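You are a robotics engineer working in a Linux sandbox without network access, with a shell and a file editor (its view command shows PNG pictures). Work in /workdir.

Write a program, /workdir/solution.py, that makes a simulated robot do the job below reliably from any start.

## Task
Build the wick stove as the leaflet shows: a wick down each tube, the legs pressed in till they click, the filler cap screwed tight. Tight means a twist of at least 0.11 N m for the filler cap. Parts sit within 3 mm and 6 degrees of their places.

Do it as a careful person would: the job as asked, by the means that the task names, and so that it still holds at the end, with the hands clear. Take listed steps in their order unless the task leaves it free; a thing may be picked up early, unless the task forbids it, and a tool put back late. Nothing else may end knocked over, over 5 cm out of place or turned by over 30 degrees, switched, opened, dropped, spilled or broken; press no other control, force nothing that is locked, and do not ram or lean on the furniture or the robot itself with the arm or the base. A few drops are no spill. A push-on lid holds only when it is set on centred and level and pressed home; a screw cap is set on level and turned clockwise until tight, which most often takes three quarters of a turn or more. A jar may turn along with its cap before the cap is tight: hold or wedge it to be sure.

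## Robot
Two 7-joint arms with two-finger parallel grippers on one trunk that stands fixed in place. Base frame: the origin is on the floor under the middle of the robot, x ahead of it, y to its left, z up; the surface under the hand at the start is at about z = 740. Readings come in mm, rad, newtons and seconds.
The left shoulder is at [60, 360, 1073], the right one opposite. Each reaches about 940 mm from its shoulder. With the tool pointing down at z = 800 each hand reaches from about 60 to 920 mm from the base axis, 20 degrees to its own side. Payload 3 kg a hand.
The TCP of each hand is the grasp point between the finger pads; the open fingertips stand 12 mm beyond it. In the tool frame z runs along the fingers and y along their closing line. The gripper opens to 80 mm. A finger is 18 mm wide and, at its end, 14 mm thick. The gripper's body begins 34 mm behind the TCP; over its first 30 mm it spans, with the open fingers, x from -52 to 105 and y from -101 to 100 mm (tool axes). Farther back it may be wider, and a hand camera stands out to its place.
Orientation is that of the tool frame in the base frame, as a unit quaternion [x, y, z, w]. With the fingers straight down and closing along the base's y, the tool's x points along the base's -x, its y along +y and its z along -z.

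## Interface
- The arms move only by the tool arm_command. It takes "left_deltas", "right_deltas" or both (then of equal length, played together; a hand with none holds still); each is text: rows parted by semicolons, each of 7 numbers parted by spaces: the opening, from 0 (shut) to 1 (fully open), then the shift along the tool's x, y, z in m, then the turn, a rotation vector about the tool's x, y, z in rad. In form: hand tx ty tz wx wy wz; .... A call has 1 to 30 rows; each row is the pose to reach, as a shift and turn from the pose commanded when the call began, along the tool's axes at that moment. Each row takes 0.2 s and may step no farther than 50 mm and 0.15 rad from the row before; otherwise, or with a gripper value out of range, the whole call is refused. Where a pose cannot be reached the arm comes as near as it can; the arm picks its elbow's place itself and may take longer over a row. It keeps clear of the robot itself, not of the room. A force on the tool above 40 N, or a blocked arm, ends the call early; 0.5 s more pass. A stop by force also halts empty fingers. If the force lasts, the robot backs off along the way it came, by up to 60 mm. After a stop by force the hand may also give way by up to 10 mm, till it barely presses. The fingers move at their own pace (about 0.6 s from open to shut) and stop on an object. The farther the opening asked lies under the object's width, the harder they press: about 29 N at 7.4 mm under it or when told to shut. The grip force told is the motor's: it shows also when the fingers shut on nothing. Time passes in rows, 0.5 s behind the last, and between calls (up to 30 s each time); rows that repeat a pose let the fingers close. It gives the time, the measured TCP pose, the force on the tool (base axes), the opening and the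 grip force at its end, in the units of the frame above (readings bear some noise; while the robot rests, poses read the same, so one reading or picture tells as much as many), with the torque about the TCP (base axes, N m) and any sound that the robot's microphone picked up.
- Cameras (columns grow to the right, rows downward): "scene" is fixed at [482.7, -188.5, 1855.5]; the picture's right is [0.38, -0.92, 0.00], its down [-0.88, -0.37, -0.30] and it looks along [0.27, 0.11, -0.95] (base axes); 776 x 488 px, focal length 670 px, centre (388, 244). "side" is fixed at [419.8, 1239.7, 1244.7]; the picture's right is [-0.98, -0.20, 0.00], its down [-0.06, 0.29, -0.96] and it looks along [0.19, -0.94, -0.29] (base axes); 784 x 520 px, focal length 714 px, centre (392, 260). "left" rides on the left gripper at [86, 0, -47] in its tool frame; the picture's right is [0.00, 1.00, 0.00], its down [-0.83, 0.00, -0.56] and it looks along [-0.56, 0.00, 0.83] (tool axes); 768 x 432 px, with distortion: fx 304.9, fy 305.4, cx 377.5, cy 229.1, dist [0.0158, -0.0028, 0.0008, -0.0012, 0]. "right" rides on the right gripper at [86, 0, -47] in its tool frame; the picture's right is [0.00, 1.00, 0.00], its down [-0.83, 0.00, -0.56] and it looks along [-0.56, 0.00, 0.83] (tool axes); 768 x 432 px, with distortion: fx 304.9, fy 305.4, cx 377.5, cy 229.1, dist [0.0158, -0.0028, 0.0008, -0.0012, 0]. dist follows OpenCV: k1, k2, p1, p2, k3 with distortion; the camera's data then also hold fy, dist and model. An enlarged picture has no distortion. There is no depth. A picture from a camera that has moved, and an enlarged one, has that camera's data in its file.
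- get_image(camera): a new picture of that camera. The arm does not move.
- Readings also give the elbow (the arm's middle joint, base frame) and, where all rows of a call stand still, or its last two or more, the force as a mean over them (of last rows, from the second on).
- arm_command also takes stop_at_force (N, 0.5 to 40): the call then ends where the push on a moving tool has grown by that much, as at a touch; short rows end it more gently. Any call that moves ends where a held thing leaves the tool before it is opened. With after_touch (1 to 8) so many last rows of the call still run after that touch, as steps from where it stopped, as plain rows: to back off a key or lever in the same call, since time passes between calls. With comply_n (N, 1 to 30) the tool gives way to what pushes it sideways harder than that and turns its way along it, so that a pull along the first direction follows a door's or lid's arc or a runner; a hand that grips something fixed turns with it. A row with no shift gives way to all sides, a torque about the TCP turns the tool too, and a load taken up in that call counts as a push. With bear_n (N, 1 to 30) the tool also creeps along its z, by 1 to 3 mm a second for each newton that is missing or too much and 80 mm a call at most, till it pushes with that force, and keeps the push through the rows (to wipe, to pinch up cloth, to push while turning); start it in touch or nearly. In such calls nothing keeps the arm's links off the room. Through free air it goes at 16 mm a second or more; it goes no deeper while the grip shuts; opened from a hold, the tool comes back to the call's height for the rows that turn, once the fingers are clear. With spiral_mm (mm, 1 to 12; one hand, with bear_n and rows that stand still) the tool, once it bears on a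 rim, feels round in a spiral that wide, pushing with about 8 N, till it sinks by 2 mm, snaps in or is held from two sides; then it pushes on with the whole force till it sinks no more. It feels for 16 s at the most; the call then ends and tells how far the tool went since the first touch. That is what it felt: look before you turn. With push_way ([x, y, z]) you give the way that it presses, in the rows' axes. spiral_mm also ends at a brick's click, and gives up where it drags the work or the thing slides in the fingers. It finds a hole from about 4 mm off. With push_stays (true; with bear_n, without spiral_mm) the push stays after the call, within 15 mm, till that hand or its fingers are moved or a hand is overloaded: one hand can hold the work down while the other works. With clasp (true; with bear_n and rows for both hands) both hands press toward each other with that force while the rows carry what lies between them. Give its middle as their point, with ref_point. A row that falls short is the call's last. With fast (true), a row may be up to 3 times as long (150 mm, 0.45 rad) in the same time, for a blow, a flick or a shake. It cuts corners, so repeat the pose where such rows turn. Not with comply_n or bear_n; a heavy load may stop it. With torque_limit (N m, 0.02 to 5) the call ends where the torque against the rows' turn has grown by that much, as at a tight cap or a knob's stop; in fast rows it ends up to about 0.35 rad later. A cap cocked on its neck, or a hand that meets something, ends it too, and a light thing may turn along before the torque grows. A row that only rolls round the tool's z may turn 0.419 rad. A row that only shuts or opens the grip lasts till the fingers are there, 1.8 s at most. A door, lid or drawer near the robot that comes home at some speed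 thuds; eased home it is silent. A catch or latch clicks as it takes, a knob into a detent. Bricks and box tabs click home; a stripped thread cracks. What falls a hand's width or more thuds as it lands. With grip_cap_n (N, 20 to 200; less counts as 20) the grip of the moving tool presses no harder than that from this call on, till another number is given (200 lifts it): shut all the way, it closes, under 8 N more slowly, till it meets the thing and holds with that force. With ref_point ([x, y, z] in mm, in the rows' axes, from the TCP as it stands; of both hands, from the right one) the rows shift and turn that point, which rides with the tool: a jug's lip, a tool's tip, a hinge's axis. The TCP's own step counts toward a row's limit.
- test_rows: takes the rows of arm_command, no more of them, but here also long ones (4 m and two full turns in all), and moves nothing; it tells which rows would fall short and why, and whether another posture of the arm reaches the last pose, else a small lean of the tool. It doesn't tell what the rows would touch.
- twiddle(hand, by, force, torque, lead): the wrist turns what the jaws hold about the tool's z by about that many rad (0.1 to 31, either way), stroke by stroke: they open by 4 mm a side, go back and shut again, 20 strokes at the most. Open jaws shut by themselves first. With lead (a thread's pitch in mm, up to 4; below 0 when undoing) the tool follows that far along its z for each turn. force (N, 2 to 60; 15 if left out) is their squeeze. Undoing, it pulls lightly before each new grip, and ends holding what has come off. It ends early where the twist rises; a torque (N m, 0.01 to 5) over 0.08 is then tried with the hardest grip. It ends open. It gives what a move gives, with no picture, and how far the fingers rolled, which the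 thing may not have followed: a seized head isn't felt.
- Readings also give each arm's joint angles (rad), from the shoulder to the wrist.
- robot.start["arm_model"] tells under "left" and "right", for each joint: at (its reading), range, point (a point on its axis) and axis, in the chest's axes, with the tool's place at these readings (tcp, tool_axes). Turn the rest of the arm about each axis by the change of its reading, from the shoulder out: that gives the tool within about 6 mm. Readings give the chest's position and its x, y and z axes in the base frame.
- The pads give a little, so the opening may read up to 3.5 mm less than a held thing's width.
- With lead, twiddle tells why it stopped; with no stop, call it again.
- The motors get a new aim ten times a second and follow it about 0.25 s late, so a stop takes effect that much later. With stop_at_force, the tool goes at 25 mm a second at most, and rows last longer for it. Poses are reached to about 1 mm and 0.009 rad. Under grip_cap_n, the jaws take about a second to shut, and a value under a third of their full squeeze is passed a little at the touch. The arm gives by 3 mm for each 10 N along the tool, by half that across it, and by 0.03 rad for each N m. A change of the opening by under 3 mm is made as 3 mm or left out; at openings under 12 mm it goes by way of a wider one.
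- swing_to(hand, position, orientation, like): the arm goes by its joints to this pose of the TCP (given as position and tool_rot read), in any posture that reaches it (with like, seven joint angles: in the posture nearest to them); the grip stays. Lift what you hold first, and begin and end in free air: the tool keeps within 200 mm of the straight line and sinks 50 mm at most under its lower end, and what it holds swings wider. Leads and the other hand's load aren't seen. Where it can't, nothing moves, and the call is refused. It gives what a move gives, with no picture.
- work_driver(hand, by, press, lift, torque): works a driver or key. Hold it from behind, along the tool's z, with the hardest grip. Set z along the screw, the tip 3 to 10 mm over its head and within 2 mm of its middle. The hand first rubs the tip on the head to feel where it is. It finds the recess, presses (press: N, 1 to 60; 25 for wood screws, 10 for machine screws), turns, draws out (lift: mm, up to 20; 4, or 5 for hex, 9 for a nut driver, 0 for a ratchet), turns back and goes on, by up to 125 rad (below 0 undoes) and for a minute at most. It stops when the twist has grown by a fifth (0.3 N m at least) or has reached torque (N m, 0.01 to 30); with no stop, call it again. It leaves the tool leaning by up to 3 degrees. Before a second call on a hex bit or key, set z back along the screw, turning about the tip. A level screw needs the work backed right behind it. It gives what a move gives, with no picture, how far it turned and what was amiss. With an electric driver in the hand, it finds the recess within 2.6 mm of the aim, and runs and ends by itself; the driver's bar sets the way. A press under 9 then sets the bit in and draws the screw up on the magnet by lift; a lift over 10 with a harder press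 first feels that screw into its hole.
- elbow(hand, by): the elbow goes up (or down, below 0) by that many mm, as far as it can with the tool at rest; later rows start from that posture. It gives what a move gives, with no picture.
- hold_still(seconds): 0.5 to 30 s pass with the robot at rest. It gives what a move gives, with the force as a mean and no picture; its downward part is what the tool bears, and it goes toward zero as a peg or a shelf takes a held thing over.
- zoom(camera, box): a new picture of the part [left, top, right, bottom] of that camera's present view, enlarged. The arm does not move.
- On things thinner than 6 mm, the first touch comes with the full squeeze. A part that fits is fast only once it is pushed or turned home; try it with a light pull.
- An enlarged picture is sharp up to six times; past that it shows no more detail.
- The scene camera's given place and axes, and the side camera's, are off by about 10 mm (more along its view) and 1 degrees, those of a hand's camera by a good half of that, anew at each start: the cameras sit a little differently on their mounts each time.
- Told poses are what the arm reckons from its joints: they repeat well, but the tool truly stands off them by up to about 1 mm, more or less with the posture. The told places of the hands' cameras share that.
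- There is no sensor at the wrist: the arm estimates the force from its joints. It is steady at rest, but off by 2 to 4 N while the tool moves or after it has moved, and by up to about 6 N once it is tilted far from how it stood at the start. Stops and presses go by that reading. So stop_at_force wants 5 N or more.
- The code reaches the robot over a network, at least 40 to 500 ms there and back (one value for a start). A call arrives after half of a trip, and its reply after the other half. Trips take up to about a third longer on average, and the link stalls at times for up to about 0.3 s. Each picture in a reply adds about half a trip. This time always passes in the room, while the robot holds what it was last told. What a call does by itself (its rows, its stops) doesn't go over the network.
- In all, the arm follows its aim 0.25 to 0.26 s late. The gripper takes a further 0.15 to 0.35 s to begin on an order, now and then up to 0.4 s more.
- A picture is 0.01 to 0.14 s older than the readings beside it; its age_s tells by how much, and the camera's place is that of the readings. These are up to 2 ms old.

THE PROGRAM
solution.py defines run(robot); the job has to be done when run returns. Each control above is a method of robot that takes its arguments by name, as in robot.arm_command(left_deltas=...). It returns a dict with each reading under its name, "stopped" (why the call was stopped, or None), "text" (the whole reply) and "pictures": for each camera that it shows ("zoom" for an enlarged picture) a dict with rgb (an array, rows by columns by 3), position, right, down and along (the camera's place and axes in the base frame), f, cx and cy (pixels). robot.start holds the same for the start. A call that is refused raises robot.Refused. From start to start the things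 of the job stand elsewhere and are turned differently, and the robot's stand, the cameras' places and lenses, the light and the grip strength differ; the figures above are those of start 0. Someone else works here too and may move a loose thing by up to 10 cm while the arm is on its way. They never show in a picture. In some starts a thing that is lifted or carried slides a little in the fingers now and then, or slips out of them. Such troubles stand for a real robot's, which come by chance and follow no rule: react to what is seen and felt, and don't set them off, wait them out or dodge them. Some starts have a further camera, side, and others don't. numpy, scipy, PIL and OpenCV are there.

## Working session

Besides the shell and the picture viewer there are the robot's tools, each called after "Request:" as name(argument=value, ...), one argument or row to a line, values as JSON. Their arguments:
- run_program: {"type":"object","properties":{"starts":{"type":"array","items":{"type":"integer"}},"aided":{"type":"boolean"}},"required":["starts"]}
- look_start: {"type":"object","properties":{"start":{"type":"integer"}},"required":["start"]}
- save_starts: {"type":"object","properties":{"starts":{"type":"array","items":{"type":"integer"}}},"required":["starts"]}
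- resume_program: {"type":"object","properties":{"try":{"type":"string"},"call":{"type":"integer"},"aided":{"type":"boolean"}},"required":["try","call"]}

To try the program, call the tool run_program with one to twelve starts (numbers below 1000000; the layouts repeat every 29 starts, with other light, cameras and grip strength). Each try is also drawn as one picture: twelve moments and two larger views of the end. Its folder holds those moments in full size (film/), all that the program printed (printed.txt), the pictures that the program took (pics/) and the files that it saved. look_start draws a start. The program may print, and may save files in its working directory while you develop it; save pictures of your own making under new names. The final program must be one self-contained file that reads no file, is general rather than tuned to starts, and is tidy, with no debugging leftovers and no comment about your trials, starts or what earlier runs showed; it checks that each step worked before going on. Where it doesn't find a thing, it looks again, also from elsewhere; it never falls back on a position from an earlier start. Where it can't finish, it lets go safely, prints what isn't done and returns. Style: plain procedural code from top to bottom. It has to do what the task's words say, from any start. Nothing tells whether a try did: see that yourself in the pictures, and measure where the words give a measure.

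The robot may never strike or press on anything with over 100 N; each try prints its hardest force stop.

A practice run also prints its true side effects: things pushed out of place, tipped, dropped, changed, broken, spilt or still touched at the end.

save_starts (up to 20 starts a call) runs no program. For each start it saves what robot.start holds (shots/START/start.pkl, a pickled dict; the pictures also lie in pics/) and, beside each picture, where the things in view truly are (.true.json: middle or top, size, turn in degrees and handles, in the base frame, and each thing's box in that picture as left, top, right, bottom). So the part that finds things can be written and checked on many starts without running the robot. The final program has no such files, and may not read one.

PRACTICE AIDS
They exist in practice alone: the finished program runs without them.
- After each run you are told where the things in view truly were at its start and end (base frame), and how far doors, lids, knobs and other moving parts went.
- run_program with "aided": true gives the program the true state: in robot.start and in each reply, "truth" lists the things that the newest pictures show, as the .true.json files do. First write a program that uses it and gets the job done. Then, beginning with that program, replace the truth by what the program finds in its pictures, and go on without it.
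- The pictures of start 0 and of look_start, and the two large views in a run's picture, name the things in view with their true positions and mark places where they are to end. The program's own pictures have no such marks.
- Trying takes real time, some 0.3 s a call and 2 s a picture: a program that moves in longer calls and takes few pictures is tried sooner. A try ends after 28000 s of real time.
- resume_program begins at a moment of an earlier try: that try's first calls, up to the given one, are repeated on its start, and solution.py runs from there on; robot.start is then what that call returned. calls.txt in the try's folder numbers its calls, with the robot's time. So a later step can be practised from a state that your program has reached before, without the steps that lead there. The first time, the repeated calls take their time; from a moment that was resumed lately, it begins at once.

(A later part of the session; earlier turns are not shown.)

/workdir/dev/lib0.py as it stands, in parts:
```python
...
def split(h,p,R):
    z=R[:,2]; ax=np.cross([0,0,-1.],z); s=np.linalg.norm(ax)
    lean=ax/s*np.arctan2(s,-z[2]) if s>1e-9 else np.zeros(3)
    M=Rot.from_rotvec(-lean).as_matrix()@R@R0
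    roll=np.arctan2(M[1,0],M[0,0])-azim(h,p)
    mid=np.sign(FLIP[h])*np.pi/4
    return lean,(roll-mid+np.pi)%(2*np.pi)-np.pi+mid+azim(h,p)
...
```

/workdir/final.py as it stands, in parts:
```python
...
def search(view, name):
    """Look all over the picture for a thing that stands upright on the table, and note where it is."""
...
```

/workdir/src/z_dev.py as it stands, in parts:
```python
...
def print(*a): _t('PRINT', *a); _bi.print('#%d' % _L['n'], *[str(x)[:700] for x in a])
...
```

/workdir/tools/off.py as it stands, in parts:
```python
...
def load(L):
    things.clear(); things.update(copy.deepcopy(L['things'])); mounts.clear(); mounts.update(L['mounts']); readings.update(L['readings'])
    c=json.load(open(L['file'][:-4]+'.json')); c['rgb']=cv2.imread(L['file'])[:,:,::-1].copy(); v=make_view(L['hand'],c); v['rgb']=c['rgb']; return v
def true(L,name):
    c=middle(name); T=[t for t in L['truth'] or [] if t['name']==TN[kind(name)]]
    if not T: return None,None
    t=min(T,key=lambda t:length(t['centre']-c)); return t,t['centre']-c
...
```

```bash
cd /workdir && ls shots | tr '\n' ' '; echo; ls runs | tail -15 | tr '\n' ' '; echo; cat tools/tr.sh; bash tools/tr.sh 023_start58 196 258 190
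```

```text
0 1 10 11 12 13 14 2 3 4 5 6 7 8 9 
021_start9 022_start10 022_start11 022_start12 022_start43 023_start58 023_start59 023_start60 023_start61 023_start62 023_start63 023_start64 023_start65 023_start66 023_start67 
# usage: tr.sh run from to
awk -v a=$2 -v b=$3 '$1>=a && $1<=b' runs/$1/trace.txt | sed -e 's/stopped in row [0-9]* ([a-z]* hand): //; s/; the commanded pose now lies on the row.s line, as far along as the tool got//; s/; the commanded pose is now the measured one//; s/the force on the tool changed by as much as was asked/force/; s/q \[[^]]*\]//; s/<module>\///; s/fit_part\///; s/\.[0-9]\([],]\)/\1/g; s/bring_tank_near/btn/; s/Mz [-0-9.]* //; s/, /,/g; s/  */ /g' | cut -c1-${4:-170}
196 369.7 slide_tank/grasp/set_jaws r [774,-13,851] F [1,-1,0] w 47.1 g 26.4 
197 371.7 btn/slide_tank r [779,-34,848] F [-0,-2,-2] w 47.6 g 25.8 
198 375.0 btn/slide_tank/set_jaws r [778,-35,852] F [0,-2,-0] w 63.7 g 0.2 
199 376.3 slide_tank/rise/move r [778,-35,914] F [2,-2,-1] w 63.7 g 0.1 
200 377.7 settle tank [0.44,654] at [776,-36,792] tilt 0 true-est [0,-0,-0] tilt 0 0s
201 377.7 search tank 0.0 lost 1s
202 377.7 park/rise/move r [778,-34,950] F [-0,-1,-0] w 63.7 g 0.1 
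203 380.7 make_way/park/move r [600,-381,1059] F [1,-1,1] w 63.7 g 0.0 
204 383.8 find/travel/move l [619,230,1090] F [2,4,-2] w 79.8 g 0.1 
205 385.8 search tank 1.0 at [777,-37,792] tilt 0 true-est [-0,-0,-0] tilt 0 1s
206 385.8 make_way/park/move l [601,420,1059] F [1,1,0] w 79.8 g 0.0 
207 390.1 grasp/travel/move r [776,-36,913] F [2,-1,-0] w 63.7 g 0.0 
208 393.2 settle tank [0.88,570] at [776,-37,792] tilt 0 true-est [0,-0,-0] tilt 0 0s
209 393.2 slide_tank/grasp/move r [776,-37,877] F [2,-0,-0] w 63.7 g 0.0 
210 394.9 slide_tank/grasp/feel r [776,-37,850] F [1,-1,0] w 63.7 g 0.0 
211 397.4 slide_tank/grasp/set_jaws r [776,-35,855] F [1,0,6] w 0.0 g 16.3 
212 399.0 slide_tank/grasp/set_jaws r [775,-35,855] F [2,-0,-0] w 63.7 g 0.1 
213 401.1 slide_tank/grasp/move r [776,-36,877] F [2,-1,-0] w 63.7 g 0.1 
213 402.3 PRINT the fingers did not get hold of the tank
214 402.3 free_hands/rise/move r [775,-36,914] F [0,-3,1] w 63.7 g 0.0 
215 403.4 grasp/travel/move r [776,-36,914] F [1,-1,1] w 63.7 g 0.0 
216 406.4 settle tank [0.27,574] at [786,-37,792] tilt 0 true-est [4,-1,0] tilt 0 0s
217 406.4 search tank 1.0 at [789,-37,792] tilt 0 true-est [0,-0,0] tilt 0 1s
218 406.4 grasp/travel/move r [789,-38,914] F [1,-1,-0] w 63.7 g 0.1 
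219 412.7 settle tank [0,661] at [790,-37,792] tilt 0 true-est [-0,-0,0] tilt 0 0s
220 412.7 slide_tank/grasp/move r [790,-36,877] F [0,-3,0] w 63.7 g 0.0 
221 414.4 slide_tank/grasp/feel r [789,-36,851] F [3,-4,-0] w 63.7 g 0.0 
222 416.8 slide_tank/grasp/set_jaws r [789,-36,851] F [3,-4,-0] w 46.9 g 25.3 
223 418.8 btn/slide_tank r [788,-38,856] F [1,-1,0] w 0.0 g 14.4 STOP the held thing left the tool
224 420.1 btn/slide_tank/set_jaws r [789,-38,856] F [2,-2,-1] w 64.4 g 0.0 
225 421.8 slide_tank/rise/move r [788,-38,915] F [1,-2,0] w 64.4 g 0.1 
226 423.0 settle tank [0.89,661] at [790,-38,792] tilt 0 true-est [0,0,0] tilt 0 0s
227 423.0 grasp/travel/move r [790,-37,915] F [0,-0,-0] w 64.4 g 0.1 
228 425.0 settle tank [0.88,662] at [790,-38,792] tilt 0 true-est [0,-0,-0] tilt 0 0s
229 425.0 slide_tank/grasp/move r [789,-37,877] F [1,-0,1] w 64.4 g 0.0 
230 426.6 slide_tank/grasp/feel r [789,-37,852] F [0,-2,1] w 64.4 g 0.0 
231 429.1 slide_tank/grasp/set_jaws r [789,-37,852] F [0,-2,1] w 46.9 g 26.0 
232 430.8 btn/slide_tank r [789,-40,857] F [-0,-2,0] w 0.0 g 20.2 STOP the held thing left the tool
233 432.4 btn/slide_tank/set_jaws r [789,-40,857] F [-0,-2,-0] w 63.7 g 0.0 
234 434.2 slide_tank/rise/move r [789,-40,914] F [1,-3,-2] w 63.7 g 0.1 
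235 435.5 settle tank [0.67,658] at [790,-38,792] tilt 0 true-est [0,0,0] tilt 0 0s
236 435.5 grasp/travel/move r [790,-38,915] F [2,-2,0] w 63.7 g 0.1 
237 437.3 settle tank [0.87,661] at [790,-38,792] tilt 0 true-est [-0,0,0] tilt 0 0s
238 437.3 slide_tank/grasp/move r [790,-38,878] F [1,-2,1] w 63.7 g 0.0 
239 438.9 slide_tank/grasp/feel r [789,-38,850] F [2,-1,-0] w 63.7 g 0.1 
240 441.6 slide_tank/grasp/set_jaws r [789,-38,850] F [1,-1,-0] w 47.6 g 25.9 
241 443.7 btn/slide_tank r [782,-61,848] F [1,-1,-4] w 47.6 g 25.6 
242 449.0 btn/slide_tank/set_jaws r [782,-61,851] F [1,-1,0] w 63.7 g 0.1 
243 450.5 slide_tank/rise/move r [782,-62,915] F [2,-3,-0] w 63.7 g 0.0 
244 452.0 settle tank [0.49,662] at [785,-61,792] tilt 0 true-est [0,-0,0] tilt 0 0s
245 452.0 search tank 1.0 at [785,-61,792] tilt 0 true-est [0,-0,0] tilt 0 1s
246 452.0 grasp/travel/move r [784,-60,914] F [2,-0,-0] w 63.7 g 0.1 
247 457.4 settle tank [0.89,567] at [785,-61,792] tilt 0 true-est [-0,0,0] tilt 0 0s
248 457.4 slide_tank/grasp/move r [785,-61,877] F [1,-2,-1] w 63.7 g 0.1 
249 459.1 slide_tank/grasp/feel r [784,-61,849] F [0,-1,-0] w 63.7 g 0.0 
250 461.8 slide_tank/grasp/set_jaws r [784,-61,849] F [0,-1,-0] w 47.8 g 25.8 
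251 463.9 btn/slide_tank r [785,-60,849] F [2,-1,-0] w 47.4 g 24.7 
252 471.4 btn/slide_tank/set_jaws r [785,-60,850] F [-1,-1,-0] w 64.4 g 0.1 
253 473.4 slide_tank/rise/move r [785,-60,914] F [1,-1,-0] w 64.4 g 0.0 
254 474.9 settle tank [0.18,557] at [786,-64,792] tilt 0 true-est [-0,1,-0] tilt 0 0s
255 474.9 search tank 1.0 at [786,-61,792] tilt 0 true-est [-0,-1,-0] tilt 0 1s
255 474.9 plan wick 4 left tilt 10 tank [-1,1] 0.1s
256 474.9 make_way/park/move r [600,-379,1061] F [2,-1,-0] w 64.4 g 0.1 
257 481.2 grasp/travel/move l [620,207,915] F [1,2,1] w 22.3 g 0.1 
258 484.3 settle wick block [0.86,337] at [600,205,753] tilt 0 true-est [-0,0,0] tilt 0 0s
```

```bash
cd /workdir && bash tools/tr.sh 023_start65 26 48 200; grep -n "slip" runs/023_start58/trace.txt | cut -c1-400 | head
```

```text
 26 46.6 park/rise/move r [748,31,949] F [0,-1,0] w 80.1 g 0.1 
 27 48.0 make_way/park/move r [598,-379,1061] F [1,0,1] w 80.1 g 0.1 
 28 52.6 find/travel/move l [619,230,1090] F [-1,0,0] w 80.1 g 0.0 
 29 54.6 search ring 1.0 at [820,-240,755] tilt 0 true-est [-5,1,-0] tilt 0 1s
 29 54.6 search large sleeve 1.0 at [911,340,775] tilt 0 true-est [-0,-0,-0] tilt 0 1s
 29 54.6 search leg block 1.0 at [618,-62,755] tilt 0 true-est [-1,0,0] tilt 0 3s
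 29 54.6 search wick block 1.0 at [662,339,753] tilt 0 true-est [-0,-0,-0] tilt 0 3s
 29 54.6 search small sleeve 1.0 at [766,355,776] tilt 0 true-est [-0,0,-0] tilt 0 1s
 29 54.6 search cap 1.0 at [622,138,751] tilt 0 true-est [-1,-0,-0] tilt 0 1s
 30 54.6 grasp/travel/move l [824,72,917] F [0,0,-1] w 63.9 g 0.1 
 31 67.0 settle tank [0.83,721] at [824,74,792] tilt 0 true-est [-0,0,0] tilt 0 0s
 32 67.0 slide_tank/grasp/move l [824,74,866] F [-1,-2,-0] w 63.9 g 0.0 
 33 68.8 slide_tank/grasp/feel l [824,73,856] F [-2,-0,1] w 63.9 g 0.0 STOP force
 34 70.8 slide_tank/grasp/set_jaws l [824,73,856] F [-2,-0,1] w 63.9 g 0.3 
 35 71.9 slide_tank/grasp/move l [824,73,872] F [-2,-1,-3] w 63.9 g 0.1 
 35 72.9 PRINT the fingers did not get hold of the tank
 36 72.9 free_hands/rise/move l [824,73,915] F [-1,-0,-1] w 63.9 g 0.1 
 37 74.1 grasp/travel/move l [824,73,915] F [-0,0,-0] w 63.9 g 0.1 
 38 76.5 settle tank [0,711] at [830,77,792] tilt 0 true-est [-59,23,0] tilt 0 0s
 39 76.5 search tank 0.0 lost 1s
 40 76.5 travel/rise/move l [824,73,950] F [-1,-1,-0] w 63.9 g 0.1 
 41 79.3 find/travel/move l [619,228,1090] F [-1,-0,-0] w 80.1 g 0.0 
 42 81.8 search tank 1.0 at [771,100,792] tilt 0 true-est [-1,-0,-0] tilt 0 1s
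 43 81.8 grasp/travel/move l [770,101,916] F [-2,1,0] w 63.9 g 0.0 
 44 86.3 settle tank [0.85,726] at [770,100,792] tilt 0 true-est [0,0,0] tilt 0 0s
 45 86.3 slide_tank/grasp/move l [770,100,867] F [-1,0,-1] w 63.9 g 0.0 
 46 88.0 slide_tank/grasp/feel l [769,99,850] F [-0,-0,-0] w 63.9 g 0.0 
 47 89.9 slide_tank/grasp/set_jaws l [769,99,850] F [-1,-0,0] w 47.7 g 31.9 
 48 92.0 btn/slide_tank l [792,9,849] F [-1,-1,-2] w 47.7 g 31.9 
```

```bash
cd /workdir && python - <<'E'
import glob,re
n=0;bad=[]
for f in sorted(glob.glob('runs/0*/trace.txt')):
    L=open(f).read().split('\n')
    for i,l in enumerate(L):
        if re.search(r'slide_tank/grasp/feel',l):
            nx=[x for x in L[i:i+4]]
            z=re.search(r'\[([-\d.]+), ([-\d.]+), ([-\d.]+)\]',l).group(3)
            ws=[re.search(r' w ([\d.]+) g ([\d.]+)',x) for x in nx]
            ws=[(w.group(1),w.group(2)) for w in ws if w]
            zs=[re.search(r'\[([-\d.]+), ([-\d.]+), ([-\d.]+)\]',x).group(3) for x in nx if ' w ' in x]
            n+=1
            if any(float(w[0])<5 for w in ws) : bad.append((f[5:18],l[:4],zs,ws))
print(n)
for b in bad: print(b)
E
bash tools/tr.sh 023_start58 172 196 150
```

```text
27
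('023_start58/t', '210 ', ['850.4', '855.4', '855.4', '877.6'], [('63.7', '0.0'), ('0.0', '16.3'), ('63.7', '0.1'), ('63.7', '0.1')])
('023_start58/t', '221 ', ['851.7', '851.8', '856.9', '856.2'], [('63.7', '0.0'), ('46.9', '25.3'), ('0.0', '14.4'), ('64.4', '0.0')])
('023_start58/t', '230 ', ['852.4', '852.0', '857.1', '857.1'], [('64.4', '0.0'), ('46.9', '26.0'), ('0.0', '20.2'), ('63.7', '0.0')])
172 331.1 settle tank [0.91,547] at [774,-13,792] tilt 0 true-est [-0,0,0] tilt 0 0s
172 331.1 sits wick 2 1.0 at [765,26,821] tilt 0 true-est [0,0,-0] tilt 0 0s
172 331.1 plan wick 3 left tilt 10 tank [-1,1] 0.1s
173 331.1 grasp/travel/move l [580,203,916] F [1,2,-1] w 21.9 g 0.1 
174 334.4 settle wick block [0.85,386] at [600,205,753] tilt 0 true-est [-0,0,-0] tilt 0 0s
175 334.4 pick/grasp/move l [579,203,832] F [1,1,0] w 21.9 g 0.1 
176 336.6 settle wick block [0.78,348] at [600,206,753] tilt 0 true-est [-0,0,-0] tilt 0 0s
177 336.6 pick/grasp/feel l [579,203,796] F [2,1,1] w 21.9 g 0.0 
178 340.2 pick/grasp/set_jaws l [579,203,796] F [2,1,1] w 7.8 g 25.6 
179 341.7 pick/move l [579,203,826] F [1,1,0] w 7.8 g 25.8 
180 343.1 pick/rise/move l [579,203,951] F [1,1,-0] w 7.8 g 26.2 
181 345.2 measure_held wick 3 1.0 at [579,203,933] tilt 0 true-est [-0,0,0] tilt 0 0s
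182 345.2 set_in/travel/move l [746,-42,951] F [1,1,0] w 7.8 g 25.8 
183 348.9 set_in/travel/move l [745,-42,921] F [0,2,1] w 7.8 g 26.5 
184 349.9 measure_held wick 3 1.0 at [744,-42,902] tilt 0 true-est [0,0,0] tilt 0 0s
185 349.9 settle tank [0.94,672] at [774,-13,792] tilt 0 true-est [0,0,0] tilt 0 0s
186 349.9 set_in/move l [745,-41,894] F [2,1,0] w 7.8 g 26.1 
187 352.3 set_in/feel l [745,-42,862] F [0,1,1] w 7.8 g 26.2 
188 355.1 leave/let_go/set_jaws l [745,-41,862] F [0,0,1] w 21.9 g 0.1 
189 356.4 let_go/rise/move l [745,-41,916] F [2,2,-0] w 21.9 g 0.1 
190 357.7 settle tank [0.94,657] at [774,-13,792] tilt 0 true-est [-0,0,-0] tilt 0 0s
190 357.7 sits wick 3 1.0 at [745,-42,821] tilt 0 true-est [0,0,1] tilt 0 0s
191 357.7 make_way/park/move l [601,420,1062] F [1,1,-0] w 21.9 g 0.1 
192 362.3 grasp/travel/move r [772,-13,916] F [0,-0,-1] w 63.7 g 0.0 
193 365.6 settle tank [0.86,668] at [774,-13,792] tilt 0 true-est [-0,-0,0] tilt 0 0s
194 365.6 slide_tank/grasp/move r [775,-12,877] F [1,-2,0] w 63.7 g 0.0 
195 367.3 slide_tank/grasp/feel r [774,-12,851] F [2,-2,-0] w 63.7 g 0.0 
196 369.7 slide_tank/grasp/set_jaws r [774,-13,851] F [1,-1,0] w 47.1 g 26.4 
```

```bash
cd /workdir && python - <<'E'
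import glob,re,json
import numpy as np
for f in sorted(glob.glob('runs/0*/trace.txt')):
    if f[5:8] not in ('017','018','019','020','023','016','015'): continue
    L=open(f).read().split('\n')
    idx=[i for i,l in enumerate(L) if re.search(r'\d (\w+/)*screw_cap [lr] ',l)]
    if not idx: continue
    s=''.join('S' if 'STOP' in L[i] else '.' for i in idx)
    mz=[re.search(r'Mz ([-\d.]+)',L[i]).group(1) for i in idx[-3:]]
    pre=[l for l in L[:idx[0]] if 'settle tank' in l][-1]; post=[l for l in L[idx[-1]:] if 'settle tank' in l][:1]
    g=re.search(r' g ([\d.]+)',L[idx[-1]]).group(1)
    at=lambda l: re.search(r'at (\[[^]]*\])',l).group(1)
    print(f[5:-10],s,mz,g,at(pre),at(post[0]) if post else None)
E
grep -ho "heard.*" runs/0*/trace.txt | sed 's/[0-9.]*//g' | sort | uniq -c | sort -rn | head; python - <<'E'
import glob,json
z=set()
for f in glob.glob('/workdir/shots/*/pics/*scene*.true.json'):
    d=json.load(open(f)); 
    T=d if isinstance(d,list) else d.get('things',d)
    for t in T:
        if t['name']=='stove tank': z.add((tuple(t['size']),t['centre'][2]))
print(z)
E
```

```text
015_start0 ......SS.SSSS ['-0.23', '-0.13', '-0.11'] 29.3 [779.0, -21.0, 792.0] [779.0, -21.0, 792.0]
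016_start0 ......S.SSSS ['-0.09', '-0.17', '-0.2'] 29.6 [780.0, -31.0, 792.0] [779.0, -31.0, 792.0]
016_start2 .......SSSS ['-0.14', '-0.07', '-0.14'] 32.3 [714.0, -21.0, 792.0] [714.0, -22.0, 792.0]
016_start30 .....S.SSSS ['-0.15', '-0.15', '-0.1'] 43.2 [694.0, -105.0, 792.0] [694.0, -109.0, 792.0]
016_start5 ........SSS ['-0.05', '-0.14', '-0.05'] 26.0 [783.0, -2.0, 792.0] [783.0, -3.0, 792.0]
017_start32 .......SSSS ['-0.14', '-0.01', '-0.08'] 21.5 [748.0, -9.0, 792.0] [748.0, -9.0, 792.0]
017_start33 ....S...SSSS ['-0.2', '-0.1', '0.09'] 28.9 [704.0, -90.0, 792.0] [704.0, -91.0, 792.0]
017_start35 .......SSSSS ['-0.25', '-0.35', '-0.21'] 36.1 [709.0, 26.0, 792.0] [709.0, 25.0, 792.0]
017_start36 .S......SSS ['0.0', '-0.02', '-0.08'] 28.6 [794.0, 4.0, 792.0] [792.0, 4.0, 792.0]
017_start37 ........SSS ['-0.13', '-0.21', '-0.23'] 30.8 [698.0, 18.0, 792.0] [698.0, 16.0, 792.0]
017_start38 .......SSSS ['-0.05', '-0.1', '-0.1'] 38.4 [697.0, 62.0, 792.0] [697.0, 61.0, 792.0]
017_start39 .......SSSS ['-0.21', '-0.25', '-0.09'] 40.0 [700.0, -29.0, 792.0] [701.0, -30.0, 792.0]
017_start40 .......SSSS ['-0.04', '-0.09', '-0.08'] 23.2 [741.0, -29.0, 792.0] [742.0, -29.0, 792.0]
018_start42 .......SSSS ['-0.07', '0.0', '-0.25'] 28.4 [762.0, -20.0, 792.0] [762.0, -21.0, 792.0]
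020_start3 .S......SSSS ['-0.16', '-0.04', '-0.09'] 29.9 [742.0, -30.0, 792.0] [741.0, -33.0, 792.0]
020_start4 .......SSSS ['0.0', '-0.24', '-0.29'] 26.1 [717.0, -73.0, 792.0] [717.0, -73.0, 792.0]
020_start41 ........SSSS ['-0.06', '-0.16', '-0.04'] 20.0 [691.0, 61.0, 792.0] [689.0, 61.0, 792.0]
023_start58 ......SS.SSS ['-0.1', '-0.03', '0.09'] 26.9 [776.0, -11.0, 792.0] [775.0, -13.0, 792.0]
023_start59 .....S..SSS ['-0.14', '-0.07', '-0.09'] 41.6 [694.0, -104.0, 792.0] [694.0, -106.0, 792.0]
023_start60 ........SSS ['-0.07', '-0.09', '0.0'] 34.6 [732.0, -42.0, 792.0] [731.0, -43.0, 792.0]
023_start61 ....S..SSSSS ['-0.17', '-0.09', '-0.35'] 35.8 [747.0, -9.0, 792.0] [745.0, -13.0, 792.0]
023_start62 ........SSS ['-0.08', '-0.16', '-0.19'] 21.7 [710.0, -85.0, 792.0] [710.0, -86.0, 792.0]
023_start63 .......SSSS ['0.09', '-0.04', '-0.03'] 37.8 [781.0, -1.0, 792.0] [780.0, -4.0, 792.0]
023_start64 ........SSS ['-0.21', '-0.22', '-0.21'] 29.7 [708.0, 23.0, 792.0] [709.0, 22.0, 792.0]
023_start65 .......SSSS ['-0.1', '0.06', '-0.1'] 31.5 [792.0, 11.0, 792.0] [792.0, 11.0, 792.0]
023_start66 .S.S....SSSSS ['-0.33', '-0.44', '-0.44'] 42.2 [697.0, 19.0, 792.0] [696.0, 18.0, 792.0]
023_start67 .......SSSS ['0.07', '-0.19', '-0.08'] 24.2 [698.0, 57.0, 792.0] [698.0, 56.0, 792.0]
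    100 heard: snap
     48 heard: thud
      3 heard: thud, thud, thud
      2 heard: thud, thud
      1 heard: thud, thud, thud, thud
{((238.0, 238.0, 104.0), 792.0)}
```

```bash
cd /workdir && ls dev tools tmp | head -120 | tr '\n' ' '; echo; ls runs/023_start67; grep -n "screw_cap" runs/023_start67/trace.txt | tail -14 | cut -c1-330; sed -n '70,90p' runs/023_start67/calls.txt | cut -c1-150
```

```text
dev: drop.py e1.py e2.py e3.py e4.py e5.py e6.py e7.py e8.py e9.py lib0.py  tmp: a.png b.png c.png c1.py cal1.py cal2.py core0.py dims.py drop_gen.py e1.py e2.py e3.py e4.py e5.py fit1.py free.py fs.py fs0.txt fs1.txt h1.py h2.py h3.py h4.py k1.py mounts.pkl o1.txt o2.txt q1.py q2.py q3.py q6.py r1.py r10.py r2.py r3.py r4.py r5.py r6.py r7.py r8.py r9.py ring.py s2.py show_tags.py t_col.py t_search.py tr.txt  tools: dims.py ed.py elb.py ev.sh mkdrop.sh mont.py odd.py off.py tr.sh vis.py 
calls.txt
film
film.png
pics
plans.pkl
printed.txt
solution.py
trace.txt
views.pkl
106:100  204.8 screw_cap/set_jaws r [613.8, 103.2, 832.9] F [1.9, -0.4, -0.3] Mz 0.07 w 39.9 g 0.1 q [1.0, 0.9, -0.3, 1.4, 0.3, 0.9, -1.6] 
107:101  206.0 screw_cap/move r [613.5, 103.9, 833.7] F [1.6, -1.0, -1.4] Mz 0.05 w 39.9 g 0.1 q [0.8, 0.8, -0.1, 1.5, 0.1, 0.9, -2.8] 
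108:102  208.8 screw_cap/set_jaws r [613.8, 103.8, 834.0] F [0.0, -1.2, -1.3] Mz 0.01 w 31.0 g 23.9 q [0.8, 0.8, -0.1, 1.4, 0.1, 0.9, -2.8] 
109:103  210.3 screw_cap r [613.9, 103.7, 834.0] F [-0.4, -0.6, -0.6] Mz 0.07 w 30.8 g 23.9 q [0.8, 0.8, -0.1, 1.4, 0.1, 0.9, -2.5] STOP stopped in row 3 (right hand): the torque grew by the amount asked; the commanded pose is now the measured one
110:104  211.8 screw_cap/set_jaws r [613.9, 103.7, 834.1] F [0.4, -0.7, -0.7] Mz 0.14 w 39.8 g 0.1 q [0.8, 0.8, -0.1, 1.4, 0.1, 0.9, -2.5] 
111:105  213.0 screw_cap/move r [613.8, 103.9, 833.9] F [1.0, -0.2, 0.3] Mz -0.1 w 39.8 g 0.0 q [0.8, 0.8, -0.1, 1.4, 0.1, 0.9, -2.8] 
112:106  214.2 screw_cap/set_jaws r [613.9, 103.8, 833.9] F [1.5, 0.0, 0.4] Mz -0.1 w 31.2 g 24.5 q [0.8, 0.8, -0.1, 1.4, 0.1, 0.9, -2.8] 
113:107  215.6 screw_cap r [613.9, 103.7, 834.1] F [0.6, -0.2, -1.2] Mz -0.19 w 30.8 g 23.9 q [0.8, 0.8, -0.1, 1.4, 0.1, 0.9, -2.5] STOP stopped in row 3 (right hand): the torque grew by the amount asked; the commanded pose is now the measured one
114:108  216.8 screw_cap/set_jaws r [613.9, 103.7, 834.2] F [0.7, -0.5, -1.4] Mz -0.02 w 39.8 g 0.1 q [0.8, 0.8, -0.1, 1.4, 0.1, 0.9, -2.5] 
115:109  218.2 screw_cap/move r [613.7, 103.9, 834.0] F [-0.3, 1.3, -1.3] Mz 0.05 w 39.8 g 0.1 q [0.7, 0.8, -0.1, 1.4, 0.1, 0.9, -2.8] 
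116:110  219.4 screw_cap/set_jaws r [613.8, 103.9, 834.1] F [-0.2, 1.2, -1.1] Mz 0.07 w 31.2 g 23.6 q [0.7, 0.8, -0.1, 1.4, 0.1, 0.9, -2.8] 
117:111  220.8 screw_cap r [613.6, 104.2, 834.1] F [1.9, 2.2, -1.3] Mz -0.08 w 30.8 g 24.2 q [0.8, 0.8, -0.1, 1.4, 0.1, 0.9, -2.5] STOP stopped in row 4 (right hand): the torque grew by the amount asked; the commanded pose is now the measured one
118:112  222.6 screw_cap/set_jaws r [613.9, 103.9, 834.1] F [2.4, 0.1, -1.3] Mz 0.01 w 39.8 g 0.1 q [0.8, 0.8, -0.1, 1.4, 0.1, 0.9, -2.5] 
119:113  223.8 screw_cap/rise/move r [613.9, 104.0, 914.0] F [1.2, 0.9, -2.6] Mz 0.02 w 39.8 g 0.1 q [0.8, 0.7, -0.1, 1.4, 0.1, 1.0, -2.5] 
70 135.8 s arm_command
71 138.8 s arm_command
72 140.1 s arm_command
73 143.3 s arm_command
74 144.5 s arm_command
75 147.9 s arm_command
76 149.7 s arm_command
77 153.0 s arm_command
78 154.2 s arm_command
79 157.6 s arm_command
80 158.8 s arm_command
81 162.0 s arm_command
82 163.4 s arm_command
83 166.4 s arm_command
84 167.8 s arm_command
85 171.0 s arm_command
86 172.4 s arm_command
87 176.6 s arm_command
88 178.0 s arm_command
89 181.2 s arm_command
90 182.5 s arm_command
```

```bash
cd /workdir && cat > solution.py <<'E'
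import numpy as np
def run(robot):
    def mz(n=12):
        v=[robot.hold_still(seconds=0.5)['right_moment'][2] for _ in range(n)]
        return round(float(np.mean(v)),3), round(float(np.std(v)),3)
    print('gripped', mz())
    for i in range(7):
        r=robot.arm_command(right_deltas='0 0 0 0 0 0 0.02;0 0 0 0 0 0 0.02'); print('cw', i, r['right_joint angles'][6], r['stopped'], mz())
    for i in range(12):
        r=robot.arm_command(right_deltas='0 0 0 0 0 0 -0.02;0 0 0 0 0 0 -0.02'); print('ccw', i, r['right_joint angles'][6], r['stopped'], mz())
    r=robot.arm_command(right_deltas='0.5 0 0 0 0 0 0;0.5 0 0 0 0 0 0'); print('open', mz())
E
```

```text
(no output)
```

Request:
resume_program(
  try="023_start67",
  call=111,
  aided=true,
)

```text
start 67: the program ran to its end; ended at 521 s after 272 calls; force stops 0; side effects: none; picture: runs/024_start67/film.png
truly, at the start (base frame, mm): stove tank middle [805.0, 71.0, 792.0], turned -80.0 degrees; cotton wick middle [677.0, 335.0, 777.0], turned -91.0 degrees; cotton wick middle [716.0, 334.0, 777.0], turned -91.0 degrees; cotton wick middle [676.0, 295.0, 777.0], turned -91.0 degrees; cotton wick middle [716.0, 294.0, 777.0], turned -91.0 degrees; cotton wick middle [675.0, 255.0, 777.0], turned -91.0 degrees; cotton wick middle [715.0, 254.0, 777.0], turned -91.0 degrees; small burner sleeve middle [624.0, 428.0, 776.0], turned -8.0 degrees; large burner sleeve middle [924.0, 309.0, 775.0], turned -12.0 degrees; pan ring middle [847.0, -273.0, 755.0], turned 75.0 degrees; filler cap middle [734.0, -108.0, 751.0], turned 102.0 degrees; stove leg middle [608.0, -163.0, 811.0], turned -106.0 degrees; stove leg middle [596.0, -206.0, 811.0], turned -106.0 degrees; stove leg middle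 [584.0, -249.0, 811.0], turned -106.0 degrees; leg block middle [596.0, -206.0, 755.0], turned -106.0 degrees; wick block middle [696.0, 294.0, 753.0], turned -91.0 degrees
truly, at the end (base frame, mm): stove tank middle [698.0, 57.0, 792.0], turned -119.0 degrees; cotton wick middle [677.0, 335.0, 777.0], turned -91.0 degrees; cotton wick middle [716.0, 334.0, 777.0], turned -91.0 degrees; cotton wick middle [676.0, 295.0, 777.0], turned -91.0 degrees; cotton wick middle [716.0, 294.0, 777.0], turned -91.0 degrees; cotton wick middle [675.0, 255.0, 777.0], turned -91.0 degrees; cotton wick middle [715.0, 254.0, 777.0], turned -91.0 degrees; small burner sleeve middle [624.0, 428.0, 776.0], turned -8.0 degrees; large burner sleeve middle [924.0, 309.0, 775.0], turned -12.0 degrees; pan ring middle [847.0, -273.0, 755.0], turned 75.0 degrees; filler cap middle [614.0, 104.0, 823.0], turned 108.0 degrees; stove leg middle [608.0, -163.0, 811.0], turned -106.0 degrees; stove leg middle [596.0, -206.0, 811.0], turned -106.0 degrees; stove leg middle [584.0, -249.0, 811.0], turned -106.0 degrees; wick block middle [696.0, 294.0, 753.0], turned -91.0 degrees; leg block middle [596.0, -206.0, 755.0], turned -106.0 degrees
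gripped (0.023, 0.028)
cw 0 -2.468 None (0.079, 0.042)
cw 1 -2.452 None (0.154, 0.045)
cw 2 -2.438 None (0.257, 0.072)
cw 3 -2.414 None (0.115, 0.03)
cw 4 -2.395 None (0.13, 0.035)
cw 5 -2.375 None (0.133, 0.03)
cw 6 -2.356 None (0.059, 0.043)
ccw 0 -2.367 None (-0.129, 0.006)
ccw 1 -2.382 None (-0.03, 0.046)
ccw 2 -2.402 None (-0.08, 0.042)
ccw 3 -2.419 None (-0.106, 0.021)
ccw 4 -2.438 None (-0.04, 0.037)
ccw 5 -2.454 None (-0.038, 0.047)
ccw 6 -2.47 None (-0.039, 0.062)
ccw 7 -2.485 None (-0.081, 0.02)
ccw 8 -2.508 None (-0.109, 0.014)
ccw 9 -2.522 None (-0.087, 0.014)
ccw 10 -2.541 None (-0.046, 0.018)
ccw 11 -2.562 None (-0.105, 0.018)
open (0.043, 0.009)
```

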